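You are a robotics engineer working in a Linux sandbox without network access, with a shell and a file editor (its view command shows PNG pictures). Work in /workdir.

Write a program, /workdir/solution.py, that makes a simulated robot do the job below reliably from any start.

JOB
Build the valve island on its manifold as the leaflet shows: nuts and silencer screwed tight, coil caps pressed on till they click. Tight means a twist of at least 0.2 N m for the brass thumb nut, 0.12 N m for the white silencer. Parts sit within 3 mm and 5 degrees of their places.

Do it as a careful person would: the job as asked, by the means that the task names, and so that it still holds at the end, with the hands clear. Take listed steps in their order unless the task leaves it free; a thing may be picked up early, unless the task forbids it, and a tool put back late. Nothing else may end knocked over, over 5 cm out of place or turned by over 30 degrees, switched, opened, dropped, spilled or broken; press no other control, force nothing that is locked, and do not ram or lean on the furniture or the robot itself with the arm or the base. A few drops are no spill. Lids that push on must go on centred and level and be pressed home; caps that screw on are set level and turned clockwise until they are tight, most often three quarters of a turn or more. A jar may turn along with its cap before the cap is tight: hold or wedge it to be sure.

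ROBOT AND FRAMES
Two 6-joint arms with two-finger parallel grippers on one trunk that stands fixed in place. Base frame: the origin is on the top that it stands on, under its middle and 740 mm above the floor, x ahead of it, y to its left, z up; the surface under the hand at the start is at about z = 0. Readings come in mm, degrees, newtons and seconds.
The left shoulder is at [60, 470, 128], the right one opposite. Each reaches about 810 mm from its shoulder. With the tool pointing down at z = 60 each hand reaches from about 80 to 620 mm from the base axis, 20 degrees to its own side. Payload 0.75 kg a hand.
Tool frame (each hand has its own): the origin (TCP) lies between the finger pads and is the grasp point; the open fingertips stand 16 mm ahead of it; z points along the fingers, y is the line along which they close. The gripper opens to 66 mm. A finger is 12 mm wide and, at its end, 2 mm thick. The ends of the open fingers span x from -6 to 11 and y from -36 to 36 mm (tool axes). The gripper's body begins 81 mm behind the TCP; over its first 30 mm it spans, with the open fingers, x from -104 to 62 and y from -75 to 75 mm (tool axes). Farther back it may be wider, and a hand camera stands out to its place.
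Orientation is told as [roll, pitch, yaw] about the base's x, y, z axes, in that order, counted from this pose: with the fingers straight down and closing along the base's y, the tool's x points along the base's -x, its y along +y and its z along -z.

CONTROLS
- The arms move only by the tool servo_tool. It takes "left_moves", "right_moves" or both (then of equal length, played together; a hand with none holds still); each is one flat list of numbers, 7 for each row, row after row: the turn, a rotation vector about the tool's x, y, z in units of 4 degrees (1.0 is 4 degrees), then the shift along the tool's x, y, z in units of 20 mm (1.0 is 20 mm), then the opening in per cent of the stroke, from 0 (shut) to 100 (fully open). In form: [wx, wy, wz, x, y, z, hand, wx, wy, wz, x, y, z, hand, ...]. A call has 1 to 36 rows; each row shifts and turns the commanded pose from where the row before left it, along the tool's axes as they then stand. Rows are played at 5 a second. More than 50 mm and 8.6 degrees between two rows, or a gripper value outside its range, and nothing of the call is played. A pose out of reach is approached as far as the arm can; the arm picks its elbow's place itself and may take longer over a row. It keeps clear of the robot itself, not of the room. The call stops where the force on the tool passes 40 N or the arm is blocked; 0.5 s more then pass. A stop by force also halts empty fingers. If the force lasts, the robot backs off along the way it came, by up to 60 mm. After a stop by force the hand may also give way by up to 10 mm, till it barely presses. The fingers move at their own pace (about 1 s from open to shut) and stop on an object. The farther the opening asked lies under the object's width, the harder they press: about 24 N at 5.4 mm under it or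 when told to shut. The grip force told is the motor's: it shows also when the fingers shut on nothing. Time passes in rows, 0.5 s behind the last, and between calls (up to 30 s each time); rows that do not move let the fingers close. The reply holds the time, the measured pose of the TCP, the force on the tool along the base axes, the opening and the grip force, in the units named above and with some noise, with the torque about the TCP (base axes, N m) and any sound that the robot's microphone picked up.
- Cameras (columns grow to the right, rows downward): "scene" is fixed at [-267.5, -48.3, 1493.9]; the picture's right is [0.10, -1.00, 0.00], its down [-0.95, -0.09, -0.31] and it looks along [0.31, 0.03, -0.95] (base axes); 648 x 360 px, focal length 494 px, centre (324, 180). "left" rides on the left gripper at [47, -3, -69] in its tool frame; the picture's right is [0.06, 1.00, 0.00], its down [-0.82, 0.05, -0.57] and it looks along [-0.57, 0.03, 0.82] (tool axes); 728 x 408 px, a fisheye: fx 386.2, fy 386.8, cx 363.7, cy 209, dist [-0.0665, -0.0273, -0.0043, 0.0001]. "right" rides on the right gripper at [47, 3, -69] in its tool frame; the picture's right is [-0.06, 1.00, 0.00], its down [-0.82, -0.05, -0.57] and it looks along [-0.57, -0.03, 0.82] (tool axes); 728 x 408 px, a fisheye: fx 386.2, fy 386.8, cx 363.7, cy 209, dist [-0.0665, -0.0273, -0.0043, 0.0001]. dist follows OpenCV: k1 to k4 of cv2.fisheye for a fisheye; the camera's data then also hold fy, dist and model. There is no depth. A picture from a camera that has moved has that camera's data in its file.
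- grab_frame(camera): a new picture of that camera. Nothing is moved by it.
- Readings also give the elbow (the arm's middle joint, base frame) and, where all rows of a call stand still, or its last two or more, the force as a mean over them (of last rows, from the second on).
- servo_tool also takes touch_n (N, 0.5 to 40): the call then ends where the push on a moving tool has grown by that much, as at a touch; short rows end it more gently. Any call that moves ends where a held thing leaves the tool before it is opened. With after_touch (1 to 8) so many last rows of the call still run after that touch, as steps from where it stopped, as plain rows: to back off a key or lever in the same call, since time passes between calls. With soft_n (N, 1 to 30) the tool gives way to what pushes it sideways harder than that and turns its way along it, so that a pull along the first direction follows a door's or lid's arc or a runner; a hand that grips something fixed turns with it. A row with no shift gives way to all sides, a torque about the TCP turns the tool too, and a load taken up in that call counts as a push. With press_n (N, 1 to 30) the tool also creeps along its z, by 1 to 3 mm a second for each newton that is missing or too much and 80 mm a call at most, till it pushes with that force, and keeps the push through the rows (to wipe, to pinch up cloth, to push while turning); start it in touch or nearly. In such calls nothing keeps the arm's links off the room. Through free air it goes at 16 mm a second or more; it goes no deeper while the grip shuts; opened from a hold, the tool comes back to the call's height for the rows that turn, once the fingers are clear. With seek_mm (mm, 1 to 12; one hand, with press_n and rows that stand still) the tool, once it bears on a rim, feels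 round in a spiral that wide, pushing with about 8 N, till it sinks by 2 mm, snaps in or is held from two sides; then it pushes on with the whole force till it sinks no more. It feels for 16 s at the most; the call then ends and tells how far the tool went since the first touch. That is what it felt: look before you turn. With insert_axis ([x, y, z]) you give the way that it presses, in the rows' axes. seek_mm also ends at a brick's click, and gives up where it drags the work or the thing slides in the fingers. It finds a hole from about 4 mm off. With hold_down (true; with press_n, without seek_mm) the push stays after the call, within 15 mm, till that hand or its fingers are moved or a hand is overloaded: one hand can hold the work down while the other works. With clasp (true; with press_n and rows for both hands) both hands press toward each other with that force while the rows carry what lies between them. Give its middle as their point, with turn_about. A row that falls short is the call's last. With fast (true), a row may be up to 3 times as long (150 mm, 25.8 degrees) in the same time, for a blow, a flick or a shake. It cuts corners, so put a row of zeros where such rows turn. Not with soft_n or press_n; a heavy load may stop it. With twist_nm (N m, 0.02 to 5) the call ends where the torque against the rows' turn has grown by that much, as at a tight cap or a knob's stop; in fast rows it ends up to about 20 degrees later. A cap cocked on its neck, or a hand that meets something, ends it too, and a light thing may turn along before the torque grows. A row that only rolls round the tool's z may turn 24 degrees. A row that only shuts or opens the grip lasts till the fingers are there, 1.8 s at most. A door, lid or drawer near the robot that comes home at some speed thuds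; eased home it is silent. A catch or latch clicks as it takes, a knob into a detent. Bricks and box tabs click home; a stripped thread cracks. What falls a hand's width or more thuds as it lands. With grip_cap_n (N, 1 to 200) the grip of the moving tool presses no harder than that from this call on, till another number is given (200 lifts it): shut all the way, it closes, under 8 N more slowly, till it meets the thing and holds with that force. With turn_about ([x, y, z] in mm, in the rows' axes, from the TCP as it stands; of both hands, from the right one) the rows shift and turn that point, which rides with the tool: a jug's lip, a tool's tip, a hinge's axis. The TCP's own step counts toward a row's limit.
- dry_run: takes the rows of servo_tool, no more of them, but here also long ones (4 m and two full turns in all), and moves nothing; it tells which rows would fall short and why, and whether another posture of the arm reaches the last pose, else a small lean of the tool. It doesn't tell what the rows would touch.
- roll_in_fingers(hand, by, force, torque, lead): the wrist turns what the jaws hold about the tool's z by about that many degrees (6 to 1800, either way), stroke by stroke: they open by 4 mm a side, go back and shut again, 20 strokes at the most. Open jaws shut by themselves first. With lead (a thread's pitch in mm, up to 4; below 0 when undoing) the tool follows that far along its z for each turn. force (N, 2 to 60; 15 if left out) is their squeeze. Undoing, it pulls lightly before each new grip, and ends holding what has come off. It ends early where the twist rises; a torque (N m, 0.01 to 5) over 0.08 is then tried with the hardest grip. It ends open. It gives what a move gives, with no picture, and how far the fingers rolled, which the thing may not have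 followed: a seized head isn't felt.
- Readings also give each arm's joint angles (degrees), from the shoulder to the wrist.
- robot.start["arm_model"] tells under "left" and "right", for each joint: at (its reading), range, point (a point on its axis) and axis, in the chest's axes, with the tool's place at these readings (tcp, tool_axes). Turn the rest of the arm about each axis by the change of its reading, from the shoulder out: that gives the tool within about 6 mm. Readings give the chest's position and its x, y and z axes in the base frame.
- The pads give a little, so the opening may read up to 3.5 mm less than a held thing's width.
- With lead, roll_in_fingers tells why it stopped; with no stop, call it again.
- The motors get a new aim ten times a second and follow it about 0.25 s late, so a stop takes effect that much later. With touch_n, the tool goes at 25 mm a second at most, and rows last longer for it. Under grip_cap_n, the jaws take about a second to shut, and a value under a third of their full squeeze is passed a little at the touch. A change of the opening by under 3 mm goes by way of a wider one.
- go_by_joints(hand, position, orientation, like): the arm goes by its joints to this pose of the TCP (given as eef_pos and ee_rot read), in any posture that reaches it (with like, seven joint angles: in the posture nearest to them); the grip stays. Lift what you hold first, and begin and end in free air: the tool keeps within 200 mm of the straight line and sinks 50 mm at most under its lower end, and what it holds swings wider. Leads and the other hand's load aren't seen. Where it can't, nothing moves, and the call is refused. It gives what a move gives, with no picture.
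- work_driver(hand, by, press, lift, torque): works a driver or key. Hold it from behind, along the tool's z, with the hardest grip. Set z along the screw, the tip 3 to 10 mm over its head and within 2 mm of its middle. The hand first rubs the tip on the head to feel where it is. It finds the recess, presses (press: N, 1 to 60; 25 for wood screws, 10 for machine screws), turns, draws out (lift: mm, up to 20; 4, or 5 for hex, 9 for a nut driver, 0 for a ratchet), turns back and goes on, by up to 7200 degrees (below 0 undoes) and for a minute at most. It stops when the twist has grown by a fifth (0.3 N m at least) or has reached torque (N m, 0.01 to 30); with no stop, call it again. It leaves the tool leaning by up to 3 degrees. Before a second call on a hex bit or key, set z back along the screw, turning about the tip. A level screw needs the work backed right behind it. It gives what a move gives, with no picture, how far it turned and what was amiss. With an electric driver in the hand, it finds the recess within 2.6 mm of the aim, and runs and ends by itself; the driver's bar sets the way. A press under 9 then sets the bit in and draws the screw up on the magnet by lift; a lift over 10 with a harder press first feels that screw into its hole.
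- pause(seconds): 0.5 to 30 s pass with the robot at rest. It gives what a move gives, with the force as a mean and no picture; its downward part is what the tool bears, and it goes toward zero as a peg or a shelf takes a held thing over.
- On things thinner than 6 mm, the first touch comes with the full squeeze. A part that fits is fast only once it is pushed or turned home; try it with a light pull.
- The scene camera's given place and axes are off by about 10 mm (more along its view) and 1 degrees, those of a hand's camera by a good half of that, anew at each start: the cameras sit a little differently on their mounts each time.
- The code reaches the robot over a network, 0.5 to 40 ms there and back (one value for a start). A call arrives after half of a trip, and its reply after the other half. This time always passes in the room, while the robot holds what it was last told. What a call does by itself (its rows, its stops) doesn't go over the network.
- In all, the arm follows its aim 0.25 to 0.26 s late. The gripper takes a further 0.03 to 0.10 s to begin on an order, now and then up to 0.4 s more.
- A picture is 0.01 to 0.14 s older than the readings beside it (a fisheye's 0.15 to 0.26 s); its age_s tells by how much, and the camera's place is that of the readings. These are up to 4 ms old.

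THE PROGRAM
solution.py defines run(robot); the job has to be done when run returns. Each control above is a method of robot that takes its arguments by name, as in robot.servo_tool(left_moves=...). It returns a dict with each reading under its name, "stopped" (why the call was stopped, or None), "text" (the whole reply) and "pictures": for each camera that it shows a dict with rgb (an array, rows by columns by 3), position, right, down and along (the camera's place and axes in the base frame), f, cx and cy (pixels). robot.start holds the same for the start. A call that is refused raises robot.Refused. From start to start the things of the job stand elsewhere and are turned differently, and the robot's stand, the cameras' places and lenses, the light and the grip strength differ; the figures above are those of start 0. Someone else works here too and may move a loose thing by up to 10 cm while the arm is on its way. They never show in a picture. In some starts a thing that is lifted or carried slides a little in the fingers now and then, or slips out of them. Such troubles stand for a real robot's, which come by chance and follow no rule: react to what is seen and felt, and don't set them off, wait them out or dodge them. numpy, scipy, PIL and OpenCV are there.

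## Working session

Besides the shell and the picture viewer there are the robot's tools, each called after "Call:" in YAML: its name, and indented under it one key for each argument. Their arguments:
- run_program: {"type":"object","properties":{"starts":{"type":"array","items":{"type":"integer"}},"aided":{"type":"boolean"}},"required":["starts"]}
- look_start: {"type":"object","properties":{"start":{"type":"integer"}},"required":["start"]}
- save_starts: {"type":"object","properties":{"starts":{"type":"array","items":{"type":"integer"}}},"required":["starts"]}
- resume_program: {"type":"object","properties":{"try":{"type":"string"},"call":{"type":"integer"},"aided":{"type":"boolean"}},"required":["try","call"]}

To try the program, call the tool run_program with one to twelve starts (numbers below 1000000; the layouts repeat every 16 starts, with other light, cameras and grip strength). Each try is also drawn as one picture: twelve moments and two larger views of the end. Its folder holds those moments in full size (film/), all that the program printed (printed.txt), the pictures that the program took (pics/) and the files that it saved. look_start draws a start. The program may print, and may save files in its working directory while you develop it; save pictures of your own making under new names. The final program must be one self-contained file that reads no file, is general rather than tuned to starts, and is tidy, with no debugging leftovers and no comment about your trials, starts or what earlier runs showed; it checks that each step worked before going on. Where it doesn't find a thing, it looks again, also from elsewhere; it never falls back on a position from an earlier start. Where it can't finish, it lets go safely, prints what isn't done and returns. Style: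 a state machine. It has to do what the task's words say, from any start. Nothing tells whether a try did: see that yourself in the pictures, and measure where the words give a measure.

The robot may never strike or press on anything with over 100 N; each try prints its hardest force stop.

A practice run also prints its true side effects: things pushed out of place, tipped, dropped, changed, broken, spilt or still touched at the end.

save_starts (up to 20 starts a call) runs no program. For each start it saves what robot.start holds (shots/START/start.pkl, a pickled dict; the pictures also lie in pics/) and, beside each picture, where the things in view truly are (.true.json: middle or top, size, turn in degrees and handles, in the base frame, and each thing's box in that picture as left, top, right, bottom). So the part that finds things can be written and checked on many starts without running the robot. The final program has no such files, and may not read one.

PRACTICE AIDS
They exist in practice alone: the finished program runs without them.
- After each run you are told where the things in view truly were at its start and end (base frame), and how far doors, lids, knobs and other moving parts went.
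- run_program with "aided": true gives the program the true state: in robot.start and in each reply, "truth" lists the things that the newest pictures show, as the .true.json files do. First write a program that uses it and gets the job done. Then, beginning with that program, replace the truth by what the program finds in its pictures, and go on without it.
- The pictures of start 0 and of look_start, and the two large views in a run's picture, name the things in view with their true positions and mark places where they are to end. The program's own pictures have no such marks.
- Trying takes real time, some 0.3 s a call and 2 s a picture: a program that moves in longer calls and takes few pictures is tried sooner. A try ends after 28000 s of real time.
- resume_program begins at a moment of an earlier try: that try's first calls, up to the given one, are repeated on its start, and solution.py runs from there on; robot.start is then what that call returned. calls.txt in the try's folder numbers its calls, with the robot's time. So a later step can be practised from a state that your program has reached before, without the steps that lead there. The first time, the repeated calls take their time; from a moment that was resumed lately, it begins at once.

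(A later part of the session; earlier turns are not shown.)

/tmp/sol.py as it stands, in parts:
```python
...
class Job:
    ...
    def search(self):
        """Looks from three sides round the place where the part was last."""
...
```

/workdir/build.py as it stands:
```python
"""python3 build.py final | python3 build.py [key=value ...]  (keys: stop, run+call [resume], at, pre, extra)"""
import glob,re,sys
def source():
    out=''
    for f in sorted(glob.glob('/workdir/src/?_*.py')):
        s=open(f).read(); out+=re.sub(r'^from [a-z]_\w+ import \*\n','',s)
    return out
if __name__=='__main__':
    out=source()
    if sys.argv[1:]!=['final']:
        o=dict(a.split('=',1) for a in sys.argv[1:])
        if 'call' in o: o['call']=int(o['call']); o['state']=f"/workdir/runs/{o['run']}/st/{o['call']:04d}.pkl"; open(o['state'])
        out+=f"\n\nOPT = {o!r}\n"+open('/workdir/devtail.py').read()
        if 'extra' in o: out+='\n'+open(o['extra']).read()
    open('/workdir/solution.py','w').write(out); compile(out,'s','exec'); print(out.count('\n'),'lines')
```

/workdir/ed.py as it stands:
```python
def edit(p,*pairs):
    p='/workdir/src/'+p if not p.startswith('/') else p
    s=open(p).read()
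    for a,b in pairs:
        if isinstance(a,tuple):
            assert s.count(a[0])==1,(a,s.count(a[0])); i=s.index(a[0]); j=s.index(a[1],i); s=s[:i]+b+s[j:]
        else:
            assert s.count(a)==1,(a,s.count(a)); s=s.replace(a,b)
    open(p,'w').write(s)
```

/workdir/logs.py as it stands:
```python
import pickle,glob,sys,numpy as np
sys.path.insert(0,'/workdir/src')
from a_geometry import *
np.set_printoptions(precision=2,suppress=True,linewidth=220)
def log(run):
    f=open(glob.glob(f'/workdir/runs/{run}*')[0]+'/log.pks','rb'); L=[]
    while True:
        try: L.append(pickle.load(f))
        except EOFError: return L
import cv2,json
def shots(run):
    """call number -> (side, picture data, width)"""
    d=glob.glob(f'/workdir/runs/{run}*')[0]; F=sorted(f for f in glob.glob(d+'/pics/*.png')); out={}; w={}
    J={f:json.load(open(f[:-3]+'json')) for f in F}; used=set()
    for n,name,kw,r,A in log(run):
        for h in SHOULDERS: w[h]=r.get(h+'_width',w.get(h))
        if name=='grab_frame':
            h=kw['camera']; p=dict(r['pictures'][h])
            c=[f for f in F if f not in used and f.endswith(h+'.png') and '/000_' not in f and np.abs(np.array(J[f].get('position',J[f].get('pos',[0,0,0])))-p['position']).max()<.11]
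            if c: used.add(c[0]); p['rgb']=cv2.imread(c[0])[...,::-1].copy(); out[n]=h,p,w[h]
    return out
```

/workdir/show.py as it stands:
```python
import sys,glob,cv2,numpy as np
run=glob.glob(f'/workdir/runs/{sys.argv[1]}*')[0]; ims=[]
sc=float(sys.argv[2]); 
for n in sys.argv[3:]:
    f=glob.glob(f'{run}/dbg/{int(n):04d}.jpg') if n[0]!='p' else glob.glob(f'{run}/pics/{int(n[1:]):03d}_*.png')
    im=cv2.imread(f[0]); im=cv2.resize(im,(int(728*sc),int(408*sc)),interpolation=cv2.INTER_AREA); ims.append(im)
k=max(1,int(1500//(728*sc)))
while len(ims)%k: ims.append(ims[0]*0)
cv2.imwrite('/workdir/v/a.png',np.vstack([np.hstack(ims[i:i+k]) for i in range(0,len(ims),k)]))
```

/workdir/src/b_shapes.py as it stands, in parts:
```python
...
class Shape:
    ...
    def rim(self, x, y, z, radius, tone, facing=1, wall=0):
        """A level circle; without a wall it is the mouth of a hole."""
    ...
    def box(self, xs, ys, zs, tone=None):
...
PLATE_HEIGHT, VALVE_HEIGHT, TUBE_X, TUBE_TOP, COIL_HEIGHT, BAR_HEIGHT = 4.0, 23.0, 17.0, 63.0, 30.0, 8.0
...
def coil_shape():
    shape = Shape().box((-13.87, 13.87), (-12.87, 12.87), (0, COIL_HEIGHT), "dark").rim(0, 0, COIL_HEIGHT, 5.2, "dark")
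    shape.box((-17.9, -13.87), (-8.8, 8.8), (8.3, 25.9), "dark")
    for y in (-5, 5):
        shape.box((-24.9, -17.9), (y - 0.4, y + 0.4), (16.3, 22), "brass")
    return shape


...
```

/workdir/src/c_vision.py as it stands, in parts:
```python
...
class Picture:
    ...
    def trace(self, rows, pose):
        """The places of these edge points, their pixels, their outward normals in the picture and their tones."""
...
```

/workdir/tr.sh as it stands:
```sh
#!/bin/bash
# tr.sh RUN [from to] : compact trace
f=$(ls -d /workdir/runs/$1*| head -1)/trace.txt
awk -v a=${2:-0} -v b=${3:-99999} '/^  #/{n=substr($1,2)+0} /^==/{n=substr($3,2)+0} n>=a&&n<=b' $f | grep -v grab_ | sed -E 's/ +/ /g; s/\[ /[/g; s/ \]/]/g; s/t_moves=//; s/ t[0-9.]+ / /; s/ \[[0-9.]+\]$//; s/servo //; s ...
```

```bash
cd /workdir; python3 - <<'EOF'
from ed import edit
edit('b_shapes.py',('''(0, COIL_HEIGHT), "dark").rim(0, 0, COIL_HEIGHT, 5.2, "dark")
    shape.box((-17.9, -13.87), (-8.8, 8.8), (8.3, 25.9), "dark")''','''(0, COIL_HEIGHT), "any").rim(0, 0, COIL_HEIGHT, 5.2, "any")
    shape.box((-17.9, -13.87), (-8.8, 8.8), (8.3, 25.9), "any")'''))
EOF
python3 build.py
```

```text
1842 lines
```

Call:
run_program:
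  starts: [22,18,21,16,19,23]
  aided: true

```text
start 22: the program ran to its end; ended at 1722 s after 883 calls; force stops 0; side effects: none; picture: runs/020_start22/film.png
truly, at the start (base frame, mm): green seal plate middle [430.0, 432.0, 16.0], turned -90.0 degrees; blue valve middle [239.0, 354.0, 32.0], turned 56.0 degrees; black coil middle [367.0, -173.0, 15.0], turned -109.0 degrees; green seal plate middle [430.0, 383.0, 16.0], turned -90.0 degrees; silver valve middle [267.0, 442.0, 32.0], turned -9.0 degrees; black coil middle [438.0, -212.0, 15.0], turned -14.0 degrees; green seal plate middle [430.0, 327.0, 16.0], turned -90.0 degrees; silver valve middle [466.0, 172.0, 32.0], turned -18.0 degrees; black coil middle [313.0, -281.0, 15.0], turned 6.0 degrees; green seal plate middle [430.0, 271.0, 16.0], turned -90.0 degrees; blue valve middle [329.0, 293.0, 32.0], turned 105.0 degrees; black coil middle [128.0, -366.0, 15.0], turned 90.0 degrees; clamp bar middle [236.0, 63.0, 12.0], turned -90.0 degrees; yellow coil cap middle [391.0, -357.0, 7.0], turned -106.0 degrees; yellow coil cap middle [240.0, -320.0, 7.0], turned -110.0 degrees; yellow coil cap middle [450.0, 67.0, 7.0], turned -26.0 degrees
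truly, at the end (base frame, mm): green seal plate middle [371.0, -28.0, 34.0], turned -90.0 degrees; blue valve middle [370.0, -27.0, 67.0], turned -90.0 degrees; black coil middle [381.0, 117.0, 74.0], turned -90.0 degrees; silver valve middle [370.0, 21.0, 67.0], turned -90.0 degrees; black coil middle [382.0, 69.0, 74.0], turned -90.0 degrees; green seal plate middle [370.0, 70.0, 34.0], turned -90.0 degrees; silver valve middle [370.0, 69.0, 67.0], turned -90.0 degrees; black coil middle [381.0, 20.0, 74.0], turned -90.0 degrees; blue valve middle [370.0, 117.0, 67.0], turned -90.0 degrees; black coil middle [128.0, -366.0, 15.0], turned 90.0 degrees; clamp bar middle [349.0, 45.0, 63.0], turned -90.0 degrees; yellow coil cap middle [391.0, -357.0, 7.0], turned -106.0 degrees; yellow coil cap middle [240.0, -320.0, 7.0], turned -110.0 degrees; yellow coil cap middle [450.0, 67.0, 7.0], turned -26.0 degrees; yellow coil cap middle [241.0, -107.0, 7.0], turned -174.0 degrees; brass thumb nut middle [348.0, 165.0, 74.0], turned 89.0 degrees
Trouble: the right arm fell short
Trouble: the right arm fell short
Trouble: the right arm fell short
Trouble: no coil can be taken
Trouble: the right arm fell short
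Trouble: the right arm fell short
Trouble: no coil can be taken
Trouble: the right arm fell short
Trouble: the right arm fell short
Trouble: the right arm fell short
Not done: coil, coil cap, coil cap, coil cap, coil cap
real 2083 cpu 241 calls 883

start 18: the program ran to its end; ended at 1647 s after 857 calls; force stops 0; side effects: none; picture: runs/020_start18/film.png
truly, at the start (base frame, mm): green seal plate middle [428.0, 386.0, 16.0], turned -89.0 degrees; blue valve middle [453.0, 495.0, 32.0], turned -131.0 degrees; black coil middle [303.0, -382.0, 15.0], turned -57.0 degrees; green seal plate middle [431.0, 329.0, 16.0], turned -90.0 degrees; silver valve middle [191.0, 391.0, 32.0], turned -59.0 degrees; black coil middle [413.0, -287.0, 15.0], turned 29.0 degrees; green seal plate middle [430.0, 271.0, 16.0], turned -86.0 degrees; silver valve middle [163.0, 182.0, 32.0], turned 83.0 degrees; black coil middle [110.0, -77.0, 15.0], turned -3.0 degrees; green seal plate middle [430.0, 221.0, 16.0], turned -90.0 degrees; blue valve middle [244.0, 291.0, 32.0], turned -47.0 degrees; black coil middle [557.0, -397.0, 15.0], turned 2.0 degrees; clamp bar middle [232.0, 14.0, 12.0], turned -88.0 degrees; yellow coil cap middle [231.0, -301.0, 7.0], turned -57.0 degrees; yellow coil cap middle [283.0, -141.0, 7.0], turned -69.0 degrees; yellow coil cap middle [388.0, -346.0, 7.0], turned 55.0 degrees
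truly, at the end (base frame, mm): green seal plate middle [370.0, -77.0, 34.0], turned -90.0 degrees; blue valve middle [370.0, -77.0, 67.0], turned -90.0 degrees; black coil middle [381.0, -28.0, 74.0], turned -90.0 degrees; green seal plate middle [370.0, -30.0, 34.0], turned -90.0 degrees; silver valve middle [370.0, -29.0, 67.0], turned -90.0 degrees; black coil middle [382.0, 19.0, 74.0], turned -90.0 degrees; green seal plate middle [371.0, 19.0, 34.0], turned -90.0 degrees; silver valve middle [370.0, 19.0, 67.0], turned -90.0 degrees; black coil middle [382.0, 66.0, 74.0], turned -90.0 degrees; blue valve middle [370.0, 67.0, 67.0], turned -90.0 degrees; black coil middle [382.0, -77.0, 74.0], turned -89.0 degrees; clamp bar middle [349.0, -6.0, 63.0], turned -90.0 degrees; yellow coil cap middle [387.0, -29.0, 97.0], turned -56.0 degrees; yellow coil cap middle [387.0, 19.0, 97.0], turned -38.0 degrees; yellow coil cap middle [387.0, -77.0, 97.0], turned 60.0 degrees; yellow coil cap middle [387.0, 67.0, 97.0], turned 153.0 degrees
Trouble: the left arm fell short
Trouble: stopped in row 1 (left hand): the held thing left the tool; the commanded pose is now the measured one
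The valve island is built.
real 2031 cpu 161 calls 857

start 21: the program ran to its end; ended at 1527 s after 767 calls; force stops 0; side effects: none; picture: runs/020_start21/film.png
truly, at the start (base frame, mm): green seal plate middle [430.0, 439.0, 16.0], turned -90.0 degrees; blue valve middle [221.0, 238.0, 32.0], turned 115.0 degrees; black coil middle [170.0, 144.0, 15.0], turned 161.0 degrees; green seal plate middle [430.0, 383.0, 16.0], turned -90.0 degrees; silver valve middle [309.0, 473.0, 32.0], turned 152.0 degrees; black coil middle [313.0, -147.0, 15.0], turned 79.0 degrees; green seal plate middle [430.0, 327.0, 16.0], turned -90.0 degrees; silver valve middle [156.0, 18.0, 32.0], turned 117.0 degrees; black coil middle [437.0, -94.0, 15.0], turned -108.0 degrees; green seal plate middle [430.0, 271.0, 16.0], turned -90.0 degrees; blue valve middle [191.0, 319.0, 32.0], turned -70.0 degrees; black coil middle [413.0, -161.0, 15.0], turned -114.0 degrees; clamp bar middle [254.0, 42.0, 12.0], turned -95.0 degrees; yellow coil cap middle [483.0, 140.0, 7.0], turned 132.0 degrees; yellow coil cap middle [620.0, -147.0, 7.0], turned 130.0 degrees; yellow coil cap middle [299.0, -411.0, 7.0], turned -158.0 degrees
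truly, at the end (base frame, mm): green seal plate middle [370.0, -27.0, 34.0], turned -90.0 degrees; blue valve middle [370.0, 117.0, 67.0], turned -90.0 degrees; black coil middle [381.0, 117.0, 74.0], turned -90.0 degrees; silver valve middle [370.0, 21.0, 67.0], turned -90.0 degrees; black coil middle [382.0, 21.0, 74.0], turned -90.0 degrees; silver valve middle [369.0, 69.0, 67.0], turned -89.0 degrees; black coil middle [381.0, 69.0, 74.0], turned -89.0 degrees; green seal plate middle [371.0, 116.0, 34.0], turned -90.0 degrees; blue valve middle [370.0, -27.0, 67.0], turned -90.0 degrees; black coil middle [383.0, -27.0, 74.0], turned -90.0 degrees; clamp bar middle [349.0, 44.0, 63.0], turned 90.0 degrees; yellow coil cap middle [387.0, 117.0, 97.0], turned 72.0 degrees; yellow coil cap middle [387.0, -27.0, 97.0], turned 129.0 degrees; yellow coil cap middle [387.0, 21.0, 97.0], turned -127.0 degrees; yellow coil cap middle [386.0, 69.0, 97.0], turned 104.0 degrees; brass thumb nut middle [348.0, 165.0, 74.0], turned 85.0 degrees
The valve island is built.
real 1758 cpu 151 calls 767

start 16: the program ran to its end; ended at 2030 s after 1061 calls; force stops 0; side effects: none; picture: runs/020_start16/film.png
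truly, at the start (base frame, mm): green seal plate middle [330.0, 339.0, 16.0], turned -90.0 degrees; blue valve middle [70.0, 313.0, 32.0], turned 109.0 degrees; black coil middle [291.0, -343.0, 15.0], turned 10.0 degrees; green seal plate middle [330.0, 283.0, 16.0], turned -90.0 degrees; silver valve middle [227.0, 413.0, 32.0], turned 80.0 degrees; black coil middle [493.0, -496.0, 15.0], turned -58.0 degrees; green seal plate middle [330.0, 227.0, 16.0], turned -90.0 degrees; silver valve middle [441.0, 239.0, 32.0], turned -48.0 degrees; black coil middle [389.0, -185.0, 15.0], turned -174.0 degrees; green seal plate middle [330.0, 171.0, 16.0], turned -90.0 degrees; blue valve middle [174.0, 288.0, 32.0], turned -130.0 degrees; black coil middle [339.0, -256.0, 15.0], turned 134.0 degrees; clamp bar middle [140.0, -10.0, 10.0], turned -112.0 degrees; yellow coil cap middle [44.0, -281.0, 7.0], turned -60.0 degrees; yellow coil cap middle [479.0, -297.0, 7.0], turned -78.0 degrees; yellow coil cap middle [204.0, -302.0, 7.0], turned 70.0 degrees
truly, at the end (base frame, mm): green seal plate middle [269.0, -127.0, 34.0], turned -90.0 degrees; blue valve middle [270.0, -127.0, 67.0], turned -90.0 degrees; black coil middle [282.0, -31.0, 74.0], turned -90.0 degrees; silver valve middle [270.0, -79.0, 67.0], turned -90.0 degrees; black coil middle [282.0, -79.0, 74.0], turned -90.0 degrees; silver valve middle [270.0, -31.0, 67.0], turned -90.0 degrees; black coil middle [355.0, -89.0, 13.0], turned 131.0 degrees; blue valve middle [270.0, 17.0, 67.0], turned -90.0 degrees; black coil middle [282.0, 18.0, 74.0], turned -90.0 degrees; clamp bar middle [248.0, -55.0, 63.0], turned -90.0 degrees; yellow coil cap middle [44.0, -281.0, 7.0], turned -60.0 degrees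; yellow coil cap middle [479.0, -297.0, 7.0], turned -78.0 degrees; yellow coil cap middle [204.0, -302.0, 7.0], turned 70.0 degrees; yellow coil cap middle [374.0, -506.0, 7.0], turned -50.0 degrees; brass thumb nut middle [248.0, -175.0, 74.0], turned -103.0 degrees; brass thumb nut middle [248.0, 65.0, 74.0], turned 171.0 degrees
Trouble: the left arm fell short
Trouble: stopped in row 12 (right hand): the held thing left the tool; the commanded pose is now the measured one
Trouble: no coil can be taken
Trouble: the left arm has no free way
Trouble: the left arm has no free way
Trouble: the left arm has no free way
Trouble: the left arm has no free way
Trouble: the left arm has no free way
Trouble: the left arm has no free way
Trouble: the left arm has no free way
Trouble: the left arm has no free way
Trouble: the left arm has no free way
Trouble: the left arm has no free way
Trouble: the left arm has no free way
Trouble: the left arm has no free way
Trouble: the left arm has no free way
Trouble: the left arm has no free way
Trouble: the left arm has no free way
Trouble: the left arm has no free way
Trouble: the left arm has no free way
Not done: coil, coil cap, coil cap, coil cap, coil cap
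real 2472 cpu 365 calls 1061

start 19: the program ran to its end; ended at 2091 s after 1113 calls; force stops 0; side effects: none; picture: runs/020_start19/film.png
truly, at the start (base frame, mm): green seal plate middle [430.0, 439.0, 16.0], turned -90.0 degrees; blue valve middle [320.0, 363.0, 32.0], turned 84.0 degrees; black coil middle [338.0, -123.0, 15.0], turned 175.0 degrees; green seal plate middle [429.0, 387.0, 16.0], turned -90.0 degrees; silver valve middle [188.0, 358.0, 32.0], turned -47.0 degrees; black coil middle [103.0, -271.0, 15.0], turned 96.0 degrees; green seal plate middle [430.0, 327.0, 16.0], turned -90.0 degrees; silver valve middle [166.0, 124.0, 32.0], turned 139.0 degrees; black coil middle [436.0, -125.0, 15.0], turned 144.0 degrees; green seal plate middle [429.0, 271.0, 16.0], turned -96.0 degrees; blue valve middle [551.0, 464.0, 32.0], turned 49.0 degrees; black coil middle [244.0, -373.0, 15.0], turned 31.0 degrees; clamp bar middle [267.0, 25.0, 10.0], turned -102.0 degrees; yellow coil cap middle [316.0, -267.0, 7.0], turned 121.0 degrees; yellow coil cap middle [166.0, -31.0, 7.0], turned -147.0 degrees; yellow coil cap middle [414.0, -472.0, 7.0], turned -104.0 degrees
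truly, at the end (base frame, mm): green seal plate middle [371.0, -27.0, 34.0], turned -90.0 degrees; blue valve middle [370.0, 117.0, 67.0], turned -90.0 degrees; black coil middle [382.0, 117.0, 74.0], turned -90.0 degrees; green seal plate middle [371.0, 21.0, 34.0], turned -90.0 degrees; silver valve middle [370.0, 21.0, 67.0], turned -90.0 degrees; black coil middle [382.0, 68.0, 74.0], turned -90.0 degrees; silver valve middle [370.0, 69.0, 67.0], turned -90.0 degrees; black coil middle [383.0, -26.0, 74.0], turned -90.0 degrees; green seal plate middle [370.0, 117.0, 34.0], turned -90.0 degrees; blue valve middle [370.0, -27.0, 67.0], turned -90.0 degrees; black coil middle [381.0, 21.0, 74.0], turned -90.0 degrees; clamp bar middle [348.0, 44.0, 63.0], turned 90.0 degrees; yellow coil cap middle [387.0, 21.0, 97.0], turned 151.0 degrees; yellow coil cap middle [387.0, 117.0, 97.0], turned -147.0 degrees; yellow coil cap middle [387.0, -27.0, 97.0], turned -103.0 degrees; yellow coil cap middle [387.0, 69.0, 97.0], turned -162.0 degrees
Trouble: the fingers cannot get down beside the brass nut
Not done: coil cap
real 2367 cpu 170 calls 1113

start 23: the program ran to its end; ended at 1763 s after 860 calls; force stops 0; side effects: none; picture: runs/020_start23/film.png
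truly, at the start (base frame, mm): green seal plate middle [380.0, 389.0, 16.0], turned -90.0 degrees; blue valve middle [100.0, 56.0, 32.0], turned -140.0 degrees; black coil middle [207.0, -499.0, 15.0], turned 46.0 degrees; green seal plate middle [379.0, 341.0, 16.0], turned -89.0 degrees; silver valve middle [259.0, 227.0, 32.0], turned -144.0 degrees; black coil middle [518.0, -185.0, 15.0], turned -123.0 degrees; green seal plate middle [377.0, 275.0, 16.0], turned -89.0 degrees; silver valve middle [75.0, 170.0, 32.0], turned -117.0 degrees; black coil middle [243.0, -252.0, 15.0], turned -12.0 degrees; green seal plate middle [380.0, 221.0, 16.0], turned -90.0 degrees; blue valve middle [282.0, 442.0, 32.0], turned 31.0 degrees; black coil middle [266.0, -373.0, 15.0], turned -64.0 degrees; clamp bar middle [197.0, -6.0, 12.0], turned -88.0 degrees; yellow coil cap middle [388.0, -273.0, 7.0], turned 82.0 degrees; yellow coil cap middle [108.0, -210.0, 7.0], turned 53.0 degrees; yellow coil cap middle [236.0, -314.0, 7.0], turned -124.0 degrees
truly, at the end (base frame, mm): green seal plate middle [321.0, -30.0, 34.0], turned -90.0 degrees; blue valve middle [320.0, 67.0, 67.0], turned -90.0 degrees; black coil middle [331.0, -76.0, 74.0], turned -91.0 degrees; green seal plate middle [320.0, -77.0, 34.0], turned -90.0 degrees; silver valve middle [320.0, 19.0, 67.0], turned -91.0 degrees; black coil middle [332.0, 66.0, 74.0], turned -90.0 degrees; green seal plate middle [320.0, 20.0, 34.0], turned -90.0 degrees; silver valve middle [321.0, -29.0, 67.0], turned -90.0 degrees; black coil middle [332.0, 20.0, 74.0], turned -90.0 degrees; blue valve middle [320.0, -77.0, 67.0], turned -90.0 degrees; black coil middle [331.0, -29.0, 74.0], turned -90.0 degrees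; clamp bar middle [297.0, -4.0, 63.0], turned -90.0 degrees; yellow coil cap middle [337.0, 67.0, 97.0], turned 139.0 degrees; yellow coil cap middle [337.0, 19.0, 97.0], turned 54.0 degrees; yellow coil cap middle [337.0, -29.0, 97.0], turned -124.0 degrees; yellow coil cap middle [337.0, -77.0, 97.0], turned 105.0 degrees
Trouble: the right arm fell short
Trouble: stopped in row 34 (right hand): the held thing left the tool; the commanded pose is now the measured one
The valve island is built.
real 2170 cpu 220 calls 860
```

```bash
cd /workdir; python3 st.py 020 200
```

```text
020_start16
 CALIBRATE SURVEY
 @109 plate: A 0.94 P M 0.97 C 0.97
 @130 plate: A 0.97 P M 0.98 seek 1.00 C 1.00
 @154 plate: A 0.99 P M 1.00 C 1.00
 @175 plate: A 0.95 P D 0.96
 @191 plate: A 0.99 P M 0.92 C 0.99
 @211 valve: A 0.87 P M 0.93 C 0.91
 @235 valve: A 0.80 P M 0.73 C 0.82
 @257 valve: A 0.93 P M 0.84 C 0.92
 @279 valve: A 0.95 P !!the left arm fell short')
 RECOVER SEARCH
 @294 valve: A 0.86 P D 0.88
 @342 valve: A 0.72 P M 0.88 C 0.90
 @364 bar: A 0.90 P M 0.92 C 0.90
 @390 nut: A 0.76 P M 0.79 SCREW TIGHTEN C 0.74
 @469 nut: A 0.96 P M 0.66(t5.0) 0.77 0.71 0.53(t10.3) 0.59(t4.8) SCREW TIGHTEN C 0.66
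 @572 silencer: A 0.81 1.00 P M 0.77 SCREW TIGHTEN C 0.86
 @618 coil: A 0.82 P M !!stopped in row 12 (right hand): the hel RECOVER SEARCH SURVEY
 @678 coil: A 0.60
 @683 coil: A 0.50 SEARCH SURVEY
 @765 coil: A 0.98 P M 0.79 C 0.85
 @787 coil: A 0.85 P M 0.81 C 0.80
 @812 coil: A 0.86 P M 0.77 C 0.77
 @835 coil: A 0.27 SEARCH SURVEY
 @919 coil: A 0.14 SEARCH SURVEY
 @971 coil: !!no coil can be taken')
 RECOVER SEARCH !!the left arm has no free way')
 RECOVER SEARCH !!the left arm has no free way')
 RECOVER SEARCH !!the left arm has no free way')
 RECOVER SEARCH !!the left arm has no free way
020_start18
 CALIBRATE SURVEY
 @100 plate: A 0.99 P M 0.92 C 0.99
 @122 plate: A 0.96 P M 0.92 C 0.98
 @141 plate: A 1.00 P M 0.99 C 0.99
 @159 plate: A 0.96 P D 0.90
 @174 plate: A 1.00 P M 0.95 C 1.00
 @198 valve: A 0.88 P M 0.77 seek 0.77 C 0.91
 @223 valve: A 0.87 P M 0.79 C 0.83
 @242 valve: A 0.85 P !!the left arm fell short')
 RECOVER SEARCH
 @262 valve: A 0.94 P D 0.71(t5.5)
 @286 valve: A 0.85 P M 0.92 C 0.92
 @306 valve: A 0.92 P D 0.78
 @323 valve: A 0.87 P M 0.93 C 0.94
 @344 bar: A 0.93 P M !!stopped in row 1 (left hand): the held  RECOVER SEARCH
 @371 bar: A 0.82 P M 0.92 C 0.97
 @399 nut: A 0.96 P D 0.85
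 @418 nut: A 0.91 P M 0.88 SCREW TIGHTEN C 0.81
 @496 nut: A 0.95 P M 0.80 SCREW TIGHTEN C 0.76
 @571 silencer: A 0.81 0.89 P M 0.73 SCREW TIGHTEN C 0.84
 @621 coil: A 0.88 P M 0.81 C 0.76
 @650 coil: A 0.85 0.87 P D 0.82
 @669 coil: A 0.91 P M 0.81 C 0.82
 @695 coil: A 0.88 P M 0.72 seek 0.73 C 0.79
 @722 coil: A 0.85 P M 0.83 seek 0.77 C 0.85
 @747 cap: A 0.86 P D 0.91
 @764 cap: A 0.89 P M 0.88 C 0.91
 @789 cap: A 0.93 P M 0.96 C 0.95
 @812 cap: A 0.86 P M 0.89 C 0.85
 @832 cap: A 0.85 P M 0.89 C 0.86
 @855 part: FINISH
020_start19
 CALIBRATE SURVEY
 @100 plate: A 0.97 P M 0.90 C 0.98
 @121 plate: A 0.98 P M 0.92 C 0.99
 @140 plate: A 0.95 P M 0.92 C 0.99
 @161 plate: A 0.97 P M 0.98 C 1.00
 @180 valve: A 0.86 P M 0.83 C 0.92
 @200 valve: A 0.92 P M 0.69 C 0.83
 @221 valve: A 0.84 P M 0.77 C 0.80
 @240 valve: A 0.89 P M 0.91 C 0.90
 @260 bar: A 0.68 P M 0.96 C 0.87
 @287 nut: A 0.94 P !!the fingers cannot get down beside the  RECOVER SEARCH
 @307 nut: A 0.95 P M 0.87 SCREW TIGHTEN C 0.75
 @381 nut: A 0.94 P M 0.81 SCREW TIGHTEN C 0.81
 @464 silencer: A 0.79 P M 0.67 SCREW TIGHTEN C 0.81
 @520 coil: A 0.75 P D 0.77
 @535 coil: A 0.82 0.88 P M 0.76 C 0.77
 @561 coil: A 0.79 P D 0.76
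 @579 coil: A 0.86 0.89 P M 0.70 C 0.82
 @605 coil: A 0.82 P D 0.79
 @623 coil: A 0.85 0.90 P M 0.87 C 0.84
 @647 coil: A 0.93 P M 0.78 C 0.77
 @674 cap: A 0.87 P M 0.88 C 0.93
 @698 cap: A 0.85 P D 0.86
 @717 cap: A 0.89 P M 0.92 C 0.94
 @740 cap: A 0.92 P M 0.94 C 0.91
 @761 cap: A 0.82 P M 0.86 C 0.87 PRESS C 0.86 PRESS C 0.86 PRESS C 0.84 PRESS C 0.82 PRESS C 0.80 PRESS C 0.82 PRESS C 0.84 PRESS C 0.83 PRESS C 0.84 PRESS C 0.77 PRESS C 0.86 PRESS C 0.82 PRESS C 0.85 PRESS C 0.82 PRESS C 0.82 P
020_start21
 CALIBRATE SURVEY
 @100 plate: A 0.96 P M 0.97 C 1.00
 @120 plate: A 0.98 P M 0.98 C 1.00
 @142 plate: A 0.96 P M 0.98 C 0.99
 @162 plate: A 0.99 P M 0.98 C 1.00
 @181 valve: A 0.90 P M 0.89 C 0.97
 @201 valve: A 0.91 P M 0.75 C 0.82
 @219 valve: A 0.89 P M 0.85 C 0.84
 @238 valve: A 0.94 P M 0.96 seek 0.94 C 0.92
 @262 bar: A 0.89 P M 0.98 C 0.89
 @287 nut: A 0.99 P D 0.91
 @304 nut: A 0.97 P M 0.83 SCREW TIGHTEN C 0.77
 @380 nut: A 0.99 0.95 P M 0.89 SCREW TIGHTEN C 0.88
 @458 silencer: A 0.75 P M 0.72 SCREW TIGHTEN C 0.81
 @505 coil: A 0.83 P M 0.74 C 0.82
 @529 coil: A 0.90 P D 0.77
 @547 coil: A 0.93 P M 0.80 C 0.80
 @572 coil: A 0.85 P D 0.77
 @589 coil: A 0.90 P M 0.86 C 0.87
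 @615 coil: A 0.93 P M 0.83 C 0.77
 @642 cap: A 0.88 P M 0.96 C 0.91
 @665 cap: A 0.92 P D 0.85
 @682 cap: A 0.82 P M 0.87 seek 0.86 C 0.88
 @707 cap: A 0.96 P M 0.96 C 0.94
 @730 cap: A 0.96 P D 0.87
 @745 cap: A 0.88 P M 0.91 C 0.90
 @765 part: FINISH
020_start22
 CALIBRATE SURVEY
 @138 plate: A 0.94 P M 0.90 C 0.96
 @156 plate: A 0.94 P M 0.90 C 0.99
 @176 plate: A 0.91 P M 0.92 C 0.96
 @195 plate: A 0.95 P M 0.91 C 0.96
 @215 valve: A 0.96 P M 0.83 C 0.89
 @233 valve: A 0.81 P M 0.70 C 0.80
 @253 valve: A 0.81 P M 0.70(t4.7) C 0.79
 @276 valve: A 0.96 P M 0.85 C 0.87
 @299 bar: A 0.86 P M 0.86 C 0.88
 @325 nut: A 0.65 P M 0.77 SCREW TIGHTEN C 0.72
 @403 nut: A 0.88 P M 0.83 SCREW TIGHTEN C 0.80
 @487 silencer: A 0.73 P M 0.73 SCREW TIGHTEN C 0.77
 @537 coil: A 0.77 P D 0.78
 @553 coil: A 0.79 P M 0.71 C 0.63
 @582 coil: A 0.80 P D 0.79
 @599 coil: A 0.76 P M 0.66 C 0.70
 @627 coil: A 0.81 P D 0.78
 @645 coil: A 0.81 P M 0.72 C 0.64
 @673 coil: A 0.90 P !!the right arm fell short')
 RECOVER SEARCH
 @692 coil: A 0.86 P !!the right arm fell short')
 RECOVER SEARCH !!the right arm fell short')
 RECOVER SEARCH
 @715 coil: !!no coil can be taken')
 RECOVER SEARCH
 @725 coil: A 0.88 P !!the right arm fell short')
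 RECOVER SEARCH
 @742 coil: A 0.88 P !!the right arm fell short')
 RECOVER SEARCH
 @757 coil: !!no coil can be taken')
 RECOVER SEARCH
 @767 coil: A 0.89 P !!the right arm fell short')
 RECOVER SEARCH SURVEY
 @855 coil: A 0.30 SEARCH
 @865 coil: A 0.85 P !!the right arm fell short')
 RECOVER SEARCH !!the right arm fell short')
 RECOVER FINISH
020_start23
 CALIBRATE SURVEY
 @138 plate: A 0.94 P M 0.96 C 0.99
 @159 plate: A 0.92 P M 0.99 C 0.99
 @178 plate: A 0.93 P M 0.99 C 1.00
 @199 plate: A 0.92 P D 0.88
 @214 plate: A 0.96 0.00 P M 0.91 C 0.98
 @237 valve: A 0.86 P M 0.84 seek 0.82 C 0.93
 @264 valve: A 0.85 P M 0.69 C 0.81
 @282 valve: A 0.86 P M 0.73 0.70 C 0.80
 @306 valve: A 0.85 P D 0.85
 @323 valve: A 0.96 P M 0.89 seek 0.86 C 0.94
 @350 bar: A 0.78 P M 0.93 C 0.89
 @377 nut: A 0.02 SEARCH
 @391 nut: A 0.95 P M 0.89 SCREW TIGHTEN C 0.78
 @473 nut: A 0.83 P !!the right arm fell short')
 RECOVER SEARCH
 @492 nut: A 0.91 P M 0.96 0.67 0.52 SCREW TIGHTEN C 0.74
 @590 silencer: A 0.80 P M 0.76 0.75(t4.2) 0.71 SCREW TIGHTEN C 0.82
 @641 coil: A 0.46 SEARCH
 @653 coil: A 0.93 P D !!stopped in row 34 (right hand): the hel RECOVER SEARCH
 @677 coil: A 0.60 P M 0.46 seek 0.74 C 0.83
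 @700 coil: A 0.90 0.00 P M 0.69 C 0.76
 @724 coil: A 0.88 0.90 P M 0.75 C 0.78
 @750 coil: A 0.87 P M 0.87 seek 0.82 C 0.73
 @775 cap: A 0.93 P M 0.97 C 0.93
 @794 cap: A 0.93 P M 0.91 C 0.94
 @813 cap: A 0.92 P M 0.91 C 0.87
 @837 cap: A 0.85 P M 0.92 C 0.92
 @858 part: FINISH
```

```bash
cd /workdir; cat > t16.py <<'EOF'
from logs import *
import re
def tight(run):
    d=glob.glob(f'/workdir/runs/{run}*')[0]; st=None; out=''
    for l in open(d+'/trace.txt'):
        if l.startswith('=='):
            st=l.split()[1]
            if st in('screw','tighten'): out+=f'\n {st[:2]}{l.split()[2]} ' if st=='screw' else ' | '
        elif l.startswith('  #') and st in('screw','tighten'):
            m=re.search(r'e\[([^]]*)\] w([\d.]+) g([\d.]+) F.* T(-?[\d.]+)',l)
            if not m: continue
            e=[float(x) for x in m[1].split()]
            if st=='screw' and 'ist_nm' in l: out+=m[4][1:]+('*' if 'grew' in l else '')+' '
            if st=='tighten' and float(m[3])>5 and 'cap_n' not in l: out+=f'{m[4][1:]} '; last=f'(d{np.hypot(*e[:2]):.0f} g{m[3]})'
            if 'heard' in l: out+='HEARD '
        elif l.startswith('    landed') and st in('screw','tighten'): out+='L'
    print(run,out)
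if __name__=='__main__':
    for d in sorted(glob.glob(f'/workdir/runs/{sys.argv[1]}*')): tight(d.split('/')[-1])
EOF
python3 t16.py 020; W=230 ./tr.sh 020_start19 766 795 | grep -v "fit gr" | tail -32
```

```text
020_start16 
 sc@408 L.06 L.02 .02 L.04 .04 L.04 .01 L.08 L0.11*  | .21 .24 .22 .27 .26 .26 .17 .12 .10 .20 .18 
 sc@508 L.04 L.02 L.03 L.06 .00 L.03 L.02 .08 L0.24*  | L.14 .29 .31 .26 .20 .18 .11 .04 .09 .16 .30 .28 
 sc@588 L.03 L0.00 L0.01 L0.17*  | L.15 .21 
020_start18 
 sc@438 L0.01 L.04 L.05 L.02 .04 L.06 L.08 .02 L0.12*  | L.15 .22 .27 .31 .32 
 sc@515 L0.01 L.02 L.05 L.05 L.04 L.05 L.06 L.08 L0.12*  | .18 .18 .34 
 sc@591 .06 .05 .06 0.04*  | .18 .17 .14 .07 .17 .17 .23 
020_start19 
 sc@325 L.05 L.04 .01 L.02 L0.02 L0.00 L.08 L.10 L0.16*  | .14 .21 .22 .35 
 sc@401 L.02 L.06 L.03 L.04 L.04 L.03 L.00 L.07 L0.26*  | L.26 .32 
 sc@483 L.01 L.07 L.01 L0.14*  | L.10 .14 .09 .11 .11 .21 
020_start21 
 sc@323 L.09 .04 L.05 .04 L.02 L.05 L.06 L.04 L0.18*  | .20 .21 .30 .33 
 sc@401 L.03 L.05 L.05 .03 L.02 L.00 L0.02 L.08 L0.10*  | .11 .15 .22 .23 .30 .31 
 sc@475 L.02 L.05 L.01 L0.20*  | L.21 
020_start22 
 sc@344 L.09 .04 .01 L.07 L.05 .02 L.08 L0.01 0.10*  | L.16 .17 .24 .29 .30 .29 .38 
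 sc@427 L.03 L.05 L.02 L0.00 L.05 L.02 L.06 L0.02 0.13*  | L.11 .18 .20 .29 .31 
 sc@503 L.03 L0.00 L0.01 L0.23*  | L.12 .13 .16 .20 .22 
020_start23 
 sc@412 L.07 .03 L.03 .05 L.06 L0.01 L.06 L.04 L0.13*  | L.31 
 sc@520 L.07 L.04 L.03 L.07 L.01 L.07 L.05 L.06 L0.18*  | .17 .17 .23 .26 .28 .26 .24 .23 .17 .13 .11 .10 .24 .32 
 sc@612 L.04 L.07 L.04 L0.16*  | L.24 
 #773 r 28 [20.2 -72.4 129.8] e[-0.8 -0.3 -2.2] w17.5 g32.5 F[-7.9, -9.8, -3.7] T0.04
 fit coil cap s0.84 n88 at [16.08 -72.67 112.51 -0.15] tilt 0.3 d [-0.04 0.28 -0. -0.4 0.02 0.81]
 fit coil cap s0.86 n87 at [15.96 -72.68 112.72 -0.15] tilt 0.4 d [-0.09 0.38 0. 0.16 0.01 -0.39]
 fit coil cap s0.48 n86 at [14.76 -73.18 113.97 -0.15] tilt 5.0 d [0.07 -0.01 -0. 0.18 -0.49 0.16]
 #775 r 8 [23.7 -74.4 120.4] e[2. -1.6 1.1] w17.5 g33.3 F[7.2, 9.7, 2.0] T0.02
 #776 r 9 [22.1 -74.1 116.2] e[0.4 -1.4 -3.1] w17.5 g32.7 F[9.0, 11.6, 1.5] T-0.01
 #777 r 9 [22. -73.5 117.2] e[0.3 -0.7 -2.1] w17.5 g33.3 F[8.0, 11.0, 1.7] T-0.02
 #778 r 9 [22.4 -73.8 115.7] e[0.7 -1. -3.5] w17.5 g32.9 F[9.4, 11.4, 1.3] T-0.02
 landed [21.72 -72.76 119.52] [0.33 0.08 -0.02 -0.67 -1.05 3.78] sag [-0.33 1.07 0.41 0.3 0.08 -0.39]
 #779 r 3 [22.3 -73.7 115.1] e[0.6 -1. 3.1] w17.5 g33.2 F[7.6, 10.0, 5.2] T0.00
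 #780 r 3 [21.7 -72.5 110.6] e[-0. 0.2 5.8] w17.5 g33.0 F[4.8, 5.6, 1.6] T0.02
 #781 r 4 [21.8 -72.2 107.4] e[0.1 0.5 7.] w17.5 g33.5 F[5.3, 5.7, 2.9] T0.02
 #782 r 1 [21.8 -72.3 107.4] e[-0. -0.1 -0.] w17.5 g32.5 F[-1.9, -2.6, 0.3] T0.01
 #783 r 3 [22.1 -72.5 107.4] e[0.3 -0.3 0.] w26.6 g0.0 F[2.2, 3.0, 0.0] T0.02
 #784 r 5 [21.6 -72.9 127.2] e[-0.1 -0.6 -3.2] w26.6 g0.1 F[-6.4, -7.1, -2.8] T-0.01
== check @784 coil cap[17. -72.] part [17.67 -72.07 90.15 0.19]
 fit coil cap s0.87 n160 at [17.85 -72.38 90.51 -0.01] tilt 0.4 d [-0.18 0.36 0. 0.5 0.2 0.9]
 fit coil cap s0.85 n160 at [17.51 -72.37 91.7 -0.01] tilt 0.3 d [-0.18 0.14 -0. 0.16 0.21 -0.91]
 #786 r 2 [21.3 -73.3 132.8] e[-0.4 -1. -3.6] w26.6 g0.1 F[-5.8, -8.0, -2.6] T-0.00
 #787 r 10 [18.3 -72.2 136.9] e[1.3 -0.2 -1.1] w30.6 g0.1 F[-6.7, -10.9, -2.6] T-0.02
== press @787 coil cap[17. -72.] part [17.5 -71.8 89.9 0.]
 #788 r 3 [20.1 -69.8 132.5] e[0.7 -1. -0.5] w30.6 g0.2 F[-5.6, -9.8, -2.5] T-0.03
 #789 r 3 p_cap_n=200 [20.1 -69.6 132.5] e[0.7 -0.8 -0.5] w0.0 g25.6 F[-3.5, -6.4, -1.9] T-0.06
 #790 r 8 [19.6 -69.5 124.2] e[0.3 -0.8 -2.8] w0.0 g25.8 F[8.8, 12.9, 1.7] T0.00
 landed [19.24 -68.68 127.] [-0. 0.18 -0.01 0.48 -0.72 2.79] sag [-0.41 1.16 0.67 0.24 -0.17 -0.43]
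 #791 r 9 [19.8 -68.9 119.5] e[0.5 -0.2 7.8] w0.0 g25.5 F[5.2, 7.7, 6.7] T-0.01 ['heard: snap']
 #792 r 5 [19.3 -68.7 134.5] e[0.1 -0.1 0.8] w0.0 g25.9 F[-6.6, -9.0, -2.5] T0.02
 #793 r 3 [19.1 -68.9 135.4] e[-0.1 -0.3 1.7] w27.0 g0.1 F[-6.5, -9.3, -2.6] T-0.01
== check @793 coil cap[17. -72.] part [17.5 -71.8 89.9 0.]
 fit coil cap s0.86 n161 at [17.94 -72.01 89.58 -0.01] tilt 0.4 d [-0.33 0.23 -0. 0.16 0.44 0.39]
 fit coil cap s0.23 n159 at [16.41 -74.54 95.19 -0.01] tilt 0.1 d [0.12 0.01 0. 0.13 0.16 0.]
 #795 r 2 [19.1 -68.8 135.4] e[-0.1 -0.2 1.7] w27.0 g0.0 F[-5.8, -7.9, -2.1] T0.00
```

View /workdir/runs/020_start21/film.png

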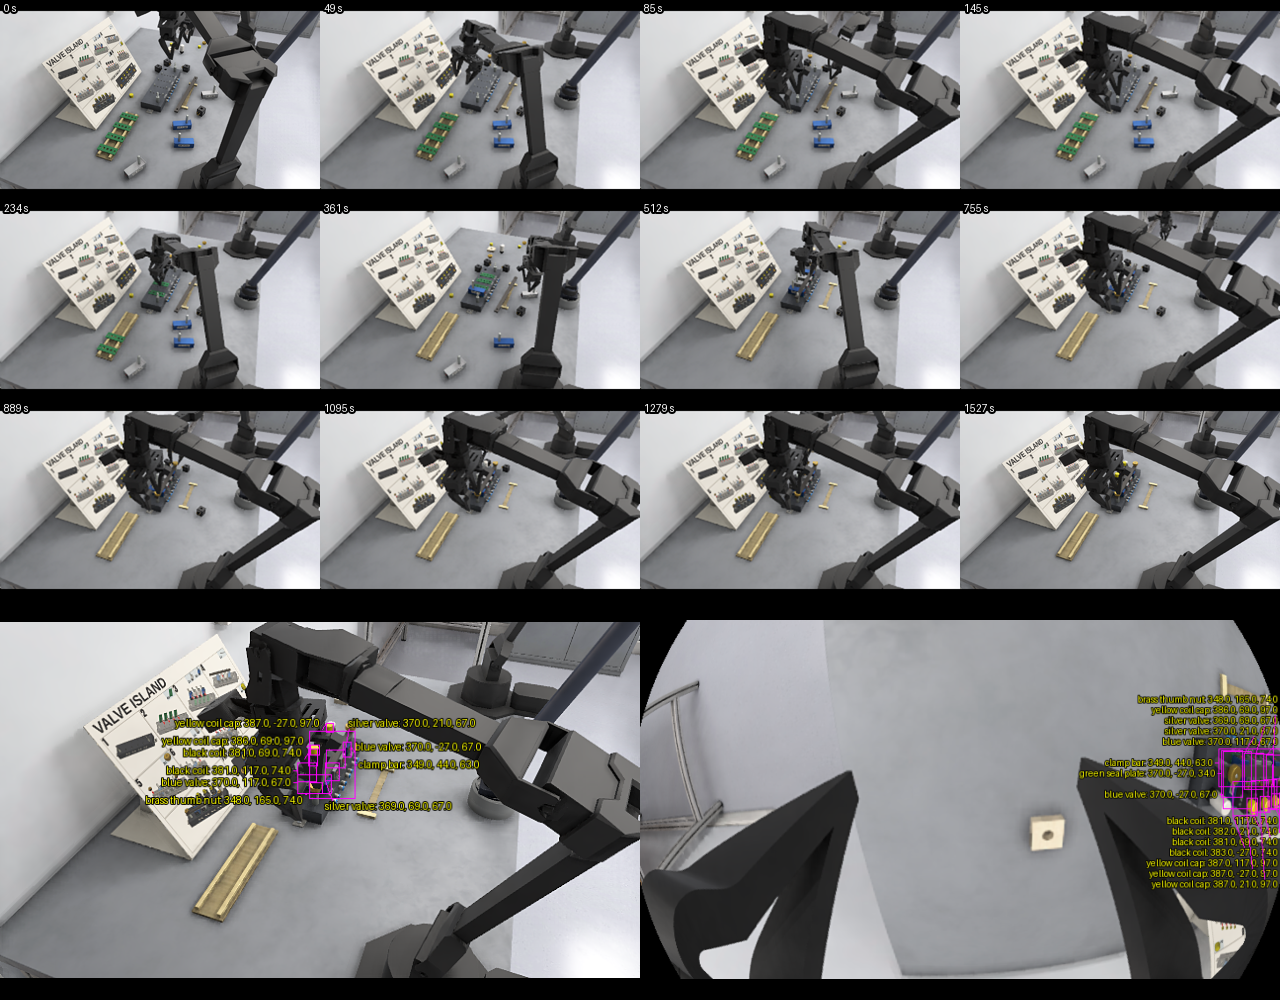

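```bash
cd /workdir; export W=215; ./tr.sh 020_start16 624 634 | grep -v "  *fit\|landed" | tail -9;  ./tr.sh 020_start18 354 364 | grep -v " fit\|landed" | tail -10; ./tr.sh 020_start23 660 668 | grep -v " fit\|landed"| tail -8; python3 - <<'EOF'
from logs import *
for run,n0 in (('020_start16',627),('020_start18',358),('020_start23',663)):
    for n,name,kw,r,A in log(run):
        if 'left the tool' in str(r.get('stopped')): print(n,r['t'],r['stopped'],r.get('heard'),[k for k in r if k not in('truth',)][-8:])
EOF
```

```text
 #628 r 16 [53.9 2.4 113.4] e[32.8 -69.6 -29.4] w0.1 g19.6 F[5.9, 8.3, 0.7] T-0.02 ['stopped in row 12 (right hand): the held thing left the tool; the commanded pose is now the measured one']
 #629 go_by r [54.1 2.2 113.5] e[0.2 -0.2 0.2] w0.1 g19.0 F[4.0, 6.0, 1.6] T0.01
!! mount Trouble('stopped in row 12 (right hand): the held thing left the tool; the commanded pose is now the measured one')
== recover @629 coil[17. 72.] part [119.68 -135.85 -0.89 -84.02]
 #630 r 3 [54. 2.1 113.5] e[0.1 -0.3 0.2] w8.1 g0.1 F[1.2, 0.9, 0.4] T-0.03
 #631 r 8 [53.1 1. 150.9] e[-0.9 -1.4 -2.5] w8.1 g0.0 F[-0.2, 0.2, -2.9] T-0.06
== search @631 coil[17. 72.] part [50.41 3.66 0. -27.74]
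 #632 r 2 [53.2 1.1 151.4] e[-0.8 -1.3 -2.] w8.1 g0.0 F[0.4, 1.6, -2.5] T-0.04
 #633 r 8 [-92. 56.2 123.4] e[-2.5 -1.2 -1.9] w65.7 g0.2 F[-1.7, -6.6, -0.7] T-0.02
== mount @358 clamp bar[-22. 0.] part [-137.65 17.27 7.87 92.35]
 #359 l 10 [-138. 17.2 51.9] e[-116.1 17.6 -62.4] w0.0 g25.6 F[-2.0, 4.7, -1.0] T0.04 ['stopped in row 1 (left hand): the held thing left the tool; the commanded pose is now the measured one']
 #360 go_by l [-137.6 17. 52.1] e[0.5 -0.2 0.2] w0.0 g25.7 F[0.6, -0.3, -0.4] T-0.02
!! mount Trouble('stopped in row 1 (left hand): the held thing left the tool; the commanded pose is now the measured one')
== recover @360 clamp bar[-22. 0.] part [-137.65 17.27 7.87 92.35]
 #361 l 3 [-136.8 17.2 52.1] e[1.3 -0. 0.2] w8.0 g0.0 F[0.5, -0.8, -0.6] T0.02
 #362 l 8 [-137.2 18. 92.1] e[0.9 0.9 0.2] w8.0 g0.2 F[0.3, -1.8, -2.6] T-0.01
== search @362 clamp bar[-22. 0.] part [-137.63 17.28 0. 92.3]
 #363 l 2 [-137.7 18.9 96.4] e[0.6 1.8 -1.] w8.0 g0.1 F[0.3, -1.8, -3.5] T-0.02
 #364 l 11 [-4.4 127.3 136.5] e[2.6 2.2 0.3] w65.8 g0.2 F[0.4, 0.0, -2.1] T0.04
== put_down @664 coil[17. 72.] part [201.71 -184.11 -2.46 -33.24]
 #665 r 34 [-166.2 -9.4 51.9] e[-0.2 -1.4 0.4] w0.0 g16.8 F[-0.8, -0.2, 0.0] T-0.05 ['stopped in row 34 (right hand): the held thing left the tool; the commanded pose is now the measured one']
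 #666 go_by r [-166.2 -10. 52.1] e[0. -0.5 0.2] w0.0 g16.2 F[0.7, 0.8, 0.2] T-0.02
!! put_down Trouble('stopped in row 34 (right hand): the held thing left the tool; the commanded pose is now the measured one')
== recover @666 coil[17. 72.] part [201.71 -184.11 -2.46 -33.24]
 #667 r 3 [-166.2 -10. 52.2] e[0. -0.5 0.3] w8.0 g0.0 F[-0.4, -3.1, -1.1] T0.01
 #668 r 8 [-166.7 -10.2 92.4] e[-0.4 -0.8 0.5] w8.0 g0.1 F[0.1, 1.8, -3.6] T0.01
== search @668 coil[17. 72.] part [-162.2 -10.15 0. -0.89]
628 1158.2 stopped in row 12 (right hand): the held thing left the tool; the commanded pose is now the measured one None ['right_grasp_force', 'right_joint angles', 'right_elbow', "right joints allow a turn about the tool's z of", 'chest position', 'chest axes', 'stopped in row 12 (right hand)', 'pictures']
359 604.4 stopped in row 1 (left hand): the held thing left the tool; the commanded pose is now the measured one None ['right_grasp_force', 'right_joint angles', 'right_elbow', "left joints allow a turn about the tool's z of", 'chest position', 'chest axes', 'stopped in row 1 (left hand)', 'pictures']
665 1384.3 stopped in row 34 (right hand): the held thing left the tool; the commanded pose is now the measured one None ['right_grasp_force', 'right_joint angles', 'right_elbow', "right joints allow a turn about the tool's z of", 'chest position', 'chest axes', 'stopped in row 34 (right hand)', 'pictures']
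```

```bash
cd /workdir; export W=170; ./tr.sh 020_start16 631 1061 | grep "^==\|found\|!!" | grep -v "pick\|mount\|check" | head -34; ls runs/020_start16/dbg | sed 's/.jpg//' | awk '$1>=632 && $1<=700' | tr '\n' ' '; python3 show.py 020_start16 1.0 $(ls runs/020_start16/dbg | sed 's/.jpg//' | awk '$1>=632 && $1<=700' | head -4)
```

```text
== search @631 coil[17. 72.] part [50.41 3.66 0. -27.74]
 found coil 8.1s
== survey @640 coil[17. 72.] part 
 found coil [89. -40. -1. -36.] 16.2s
== choose @678 coil[17. 72.] part 
== approach @678 coil[17. 72.] part [88.87 -39.96 -1.02 -35.98]
== choose @683 coil[17. 72.] part [87.39 -36.08 1.43 -126.55]
== approach @683 coil[17. 72.] part [87.39 -36.08 1.43 -126.55]
== search @686 coil[17. 72.] part [87.39 -36.08 1.43 -126.55]
 found coil 11.4s
== survey @695 coil[17. 72.] part 
 found coil 12.9s
 found coil [-29. 148. 0. 92.] 20.4s
== choose @765 coil[17. 72.] part 
== approach @765 coil[17. 72.] part [65.97 -205.91 -0.56 -135.52]
== choose @787 coil[17. 24.] part 
== approach @788 coil[17. 24.] part [20.81 -283.08 0.1 99.07]
== choose @812 coil[17. -24.] part 
== approach @812 coil[17. -24.] part [228.59 -440.61 -2.19 32.27]
== choose @835 coil[17. -72.] part 
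== approach @835 coil[17. -72.] part [-28.6 147.89 0.14 92.48]
== search @840 coil[17. -72.] part [-28.6 147.89 0.14 92.48]
 found coil 7.6s
== survey @849 coil[17. -72.] part 
 found coil 12.1s
 found coil [52. -43. 0. 26.] 23.3s
== choose @919 coil[17. -72.] part 
== approach @919 coil[17. -72.] part [51.59 -42.94 0.17 25.91]
== search @924 coil[17. -72.] part [51.59 -42.94 0.17 25.91]
 found coil 5.8s
== survey @933 coil[17. -72.] part 
 found coil [-295. 463. -0. -87.] 11.4s
== choose @971 coil[17. -72.] part 
!! choose Trouble('no coil can be taken')
0640 0683 0686 0695 
```

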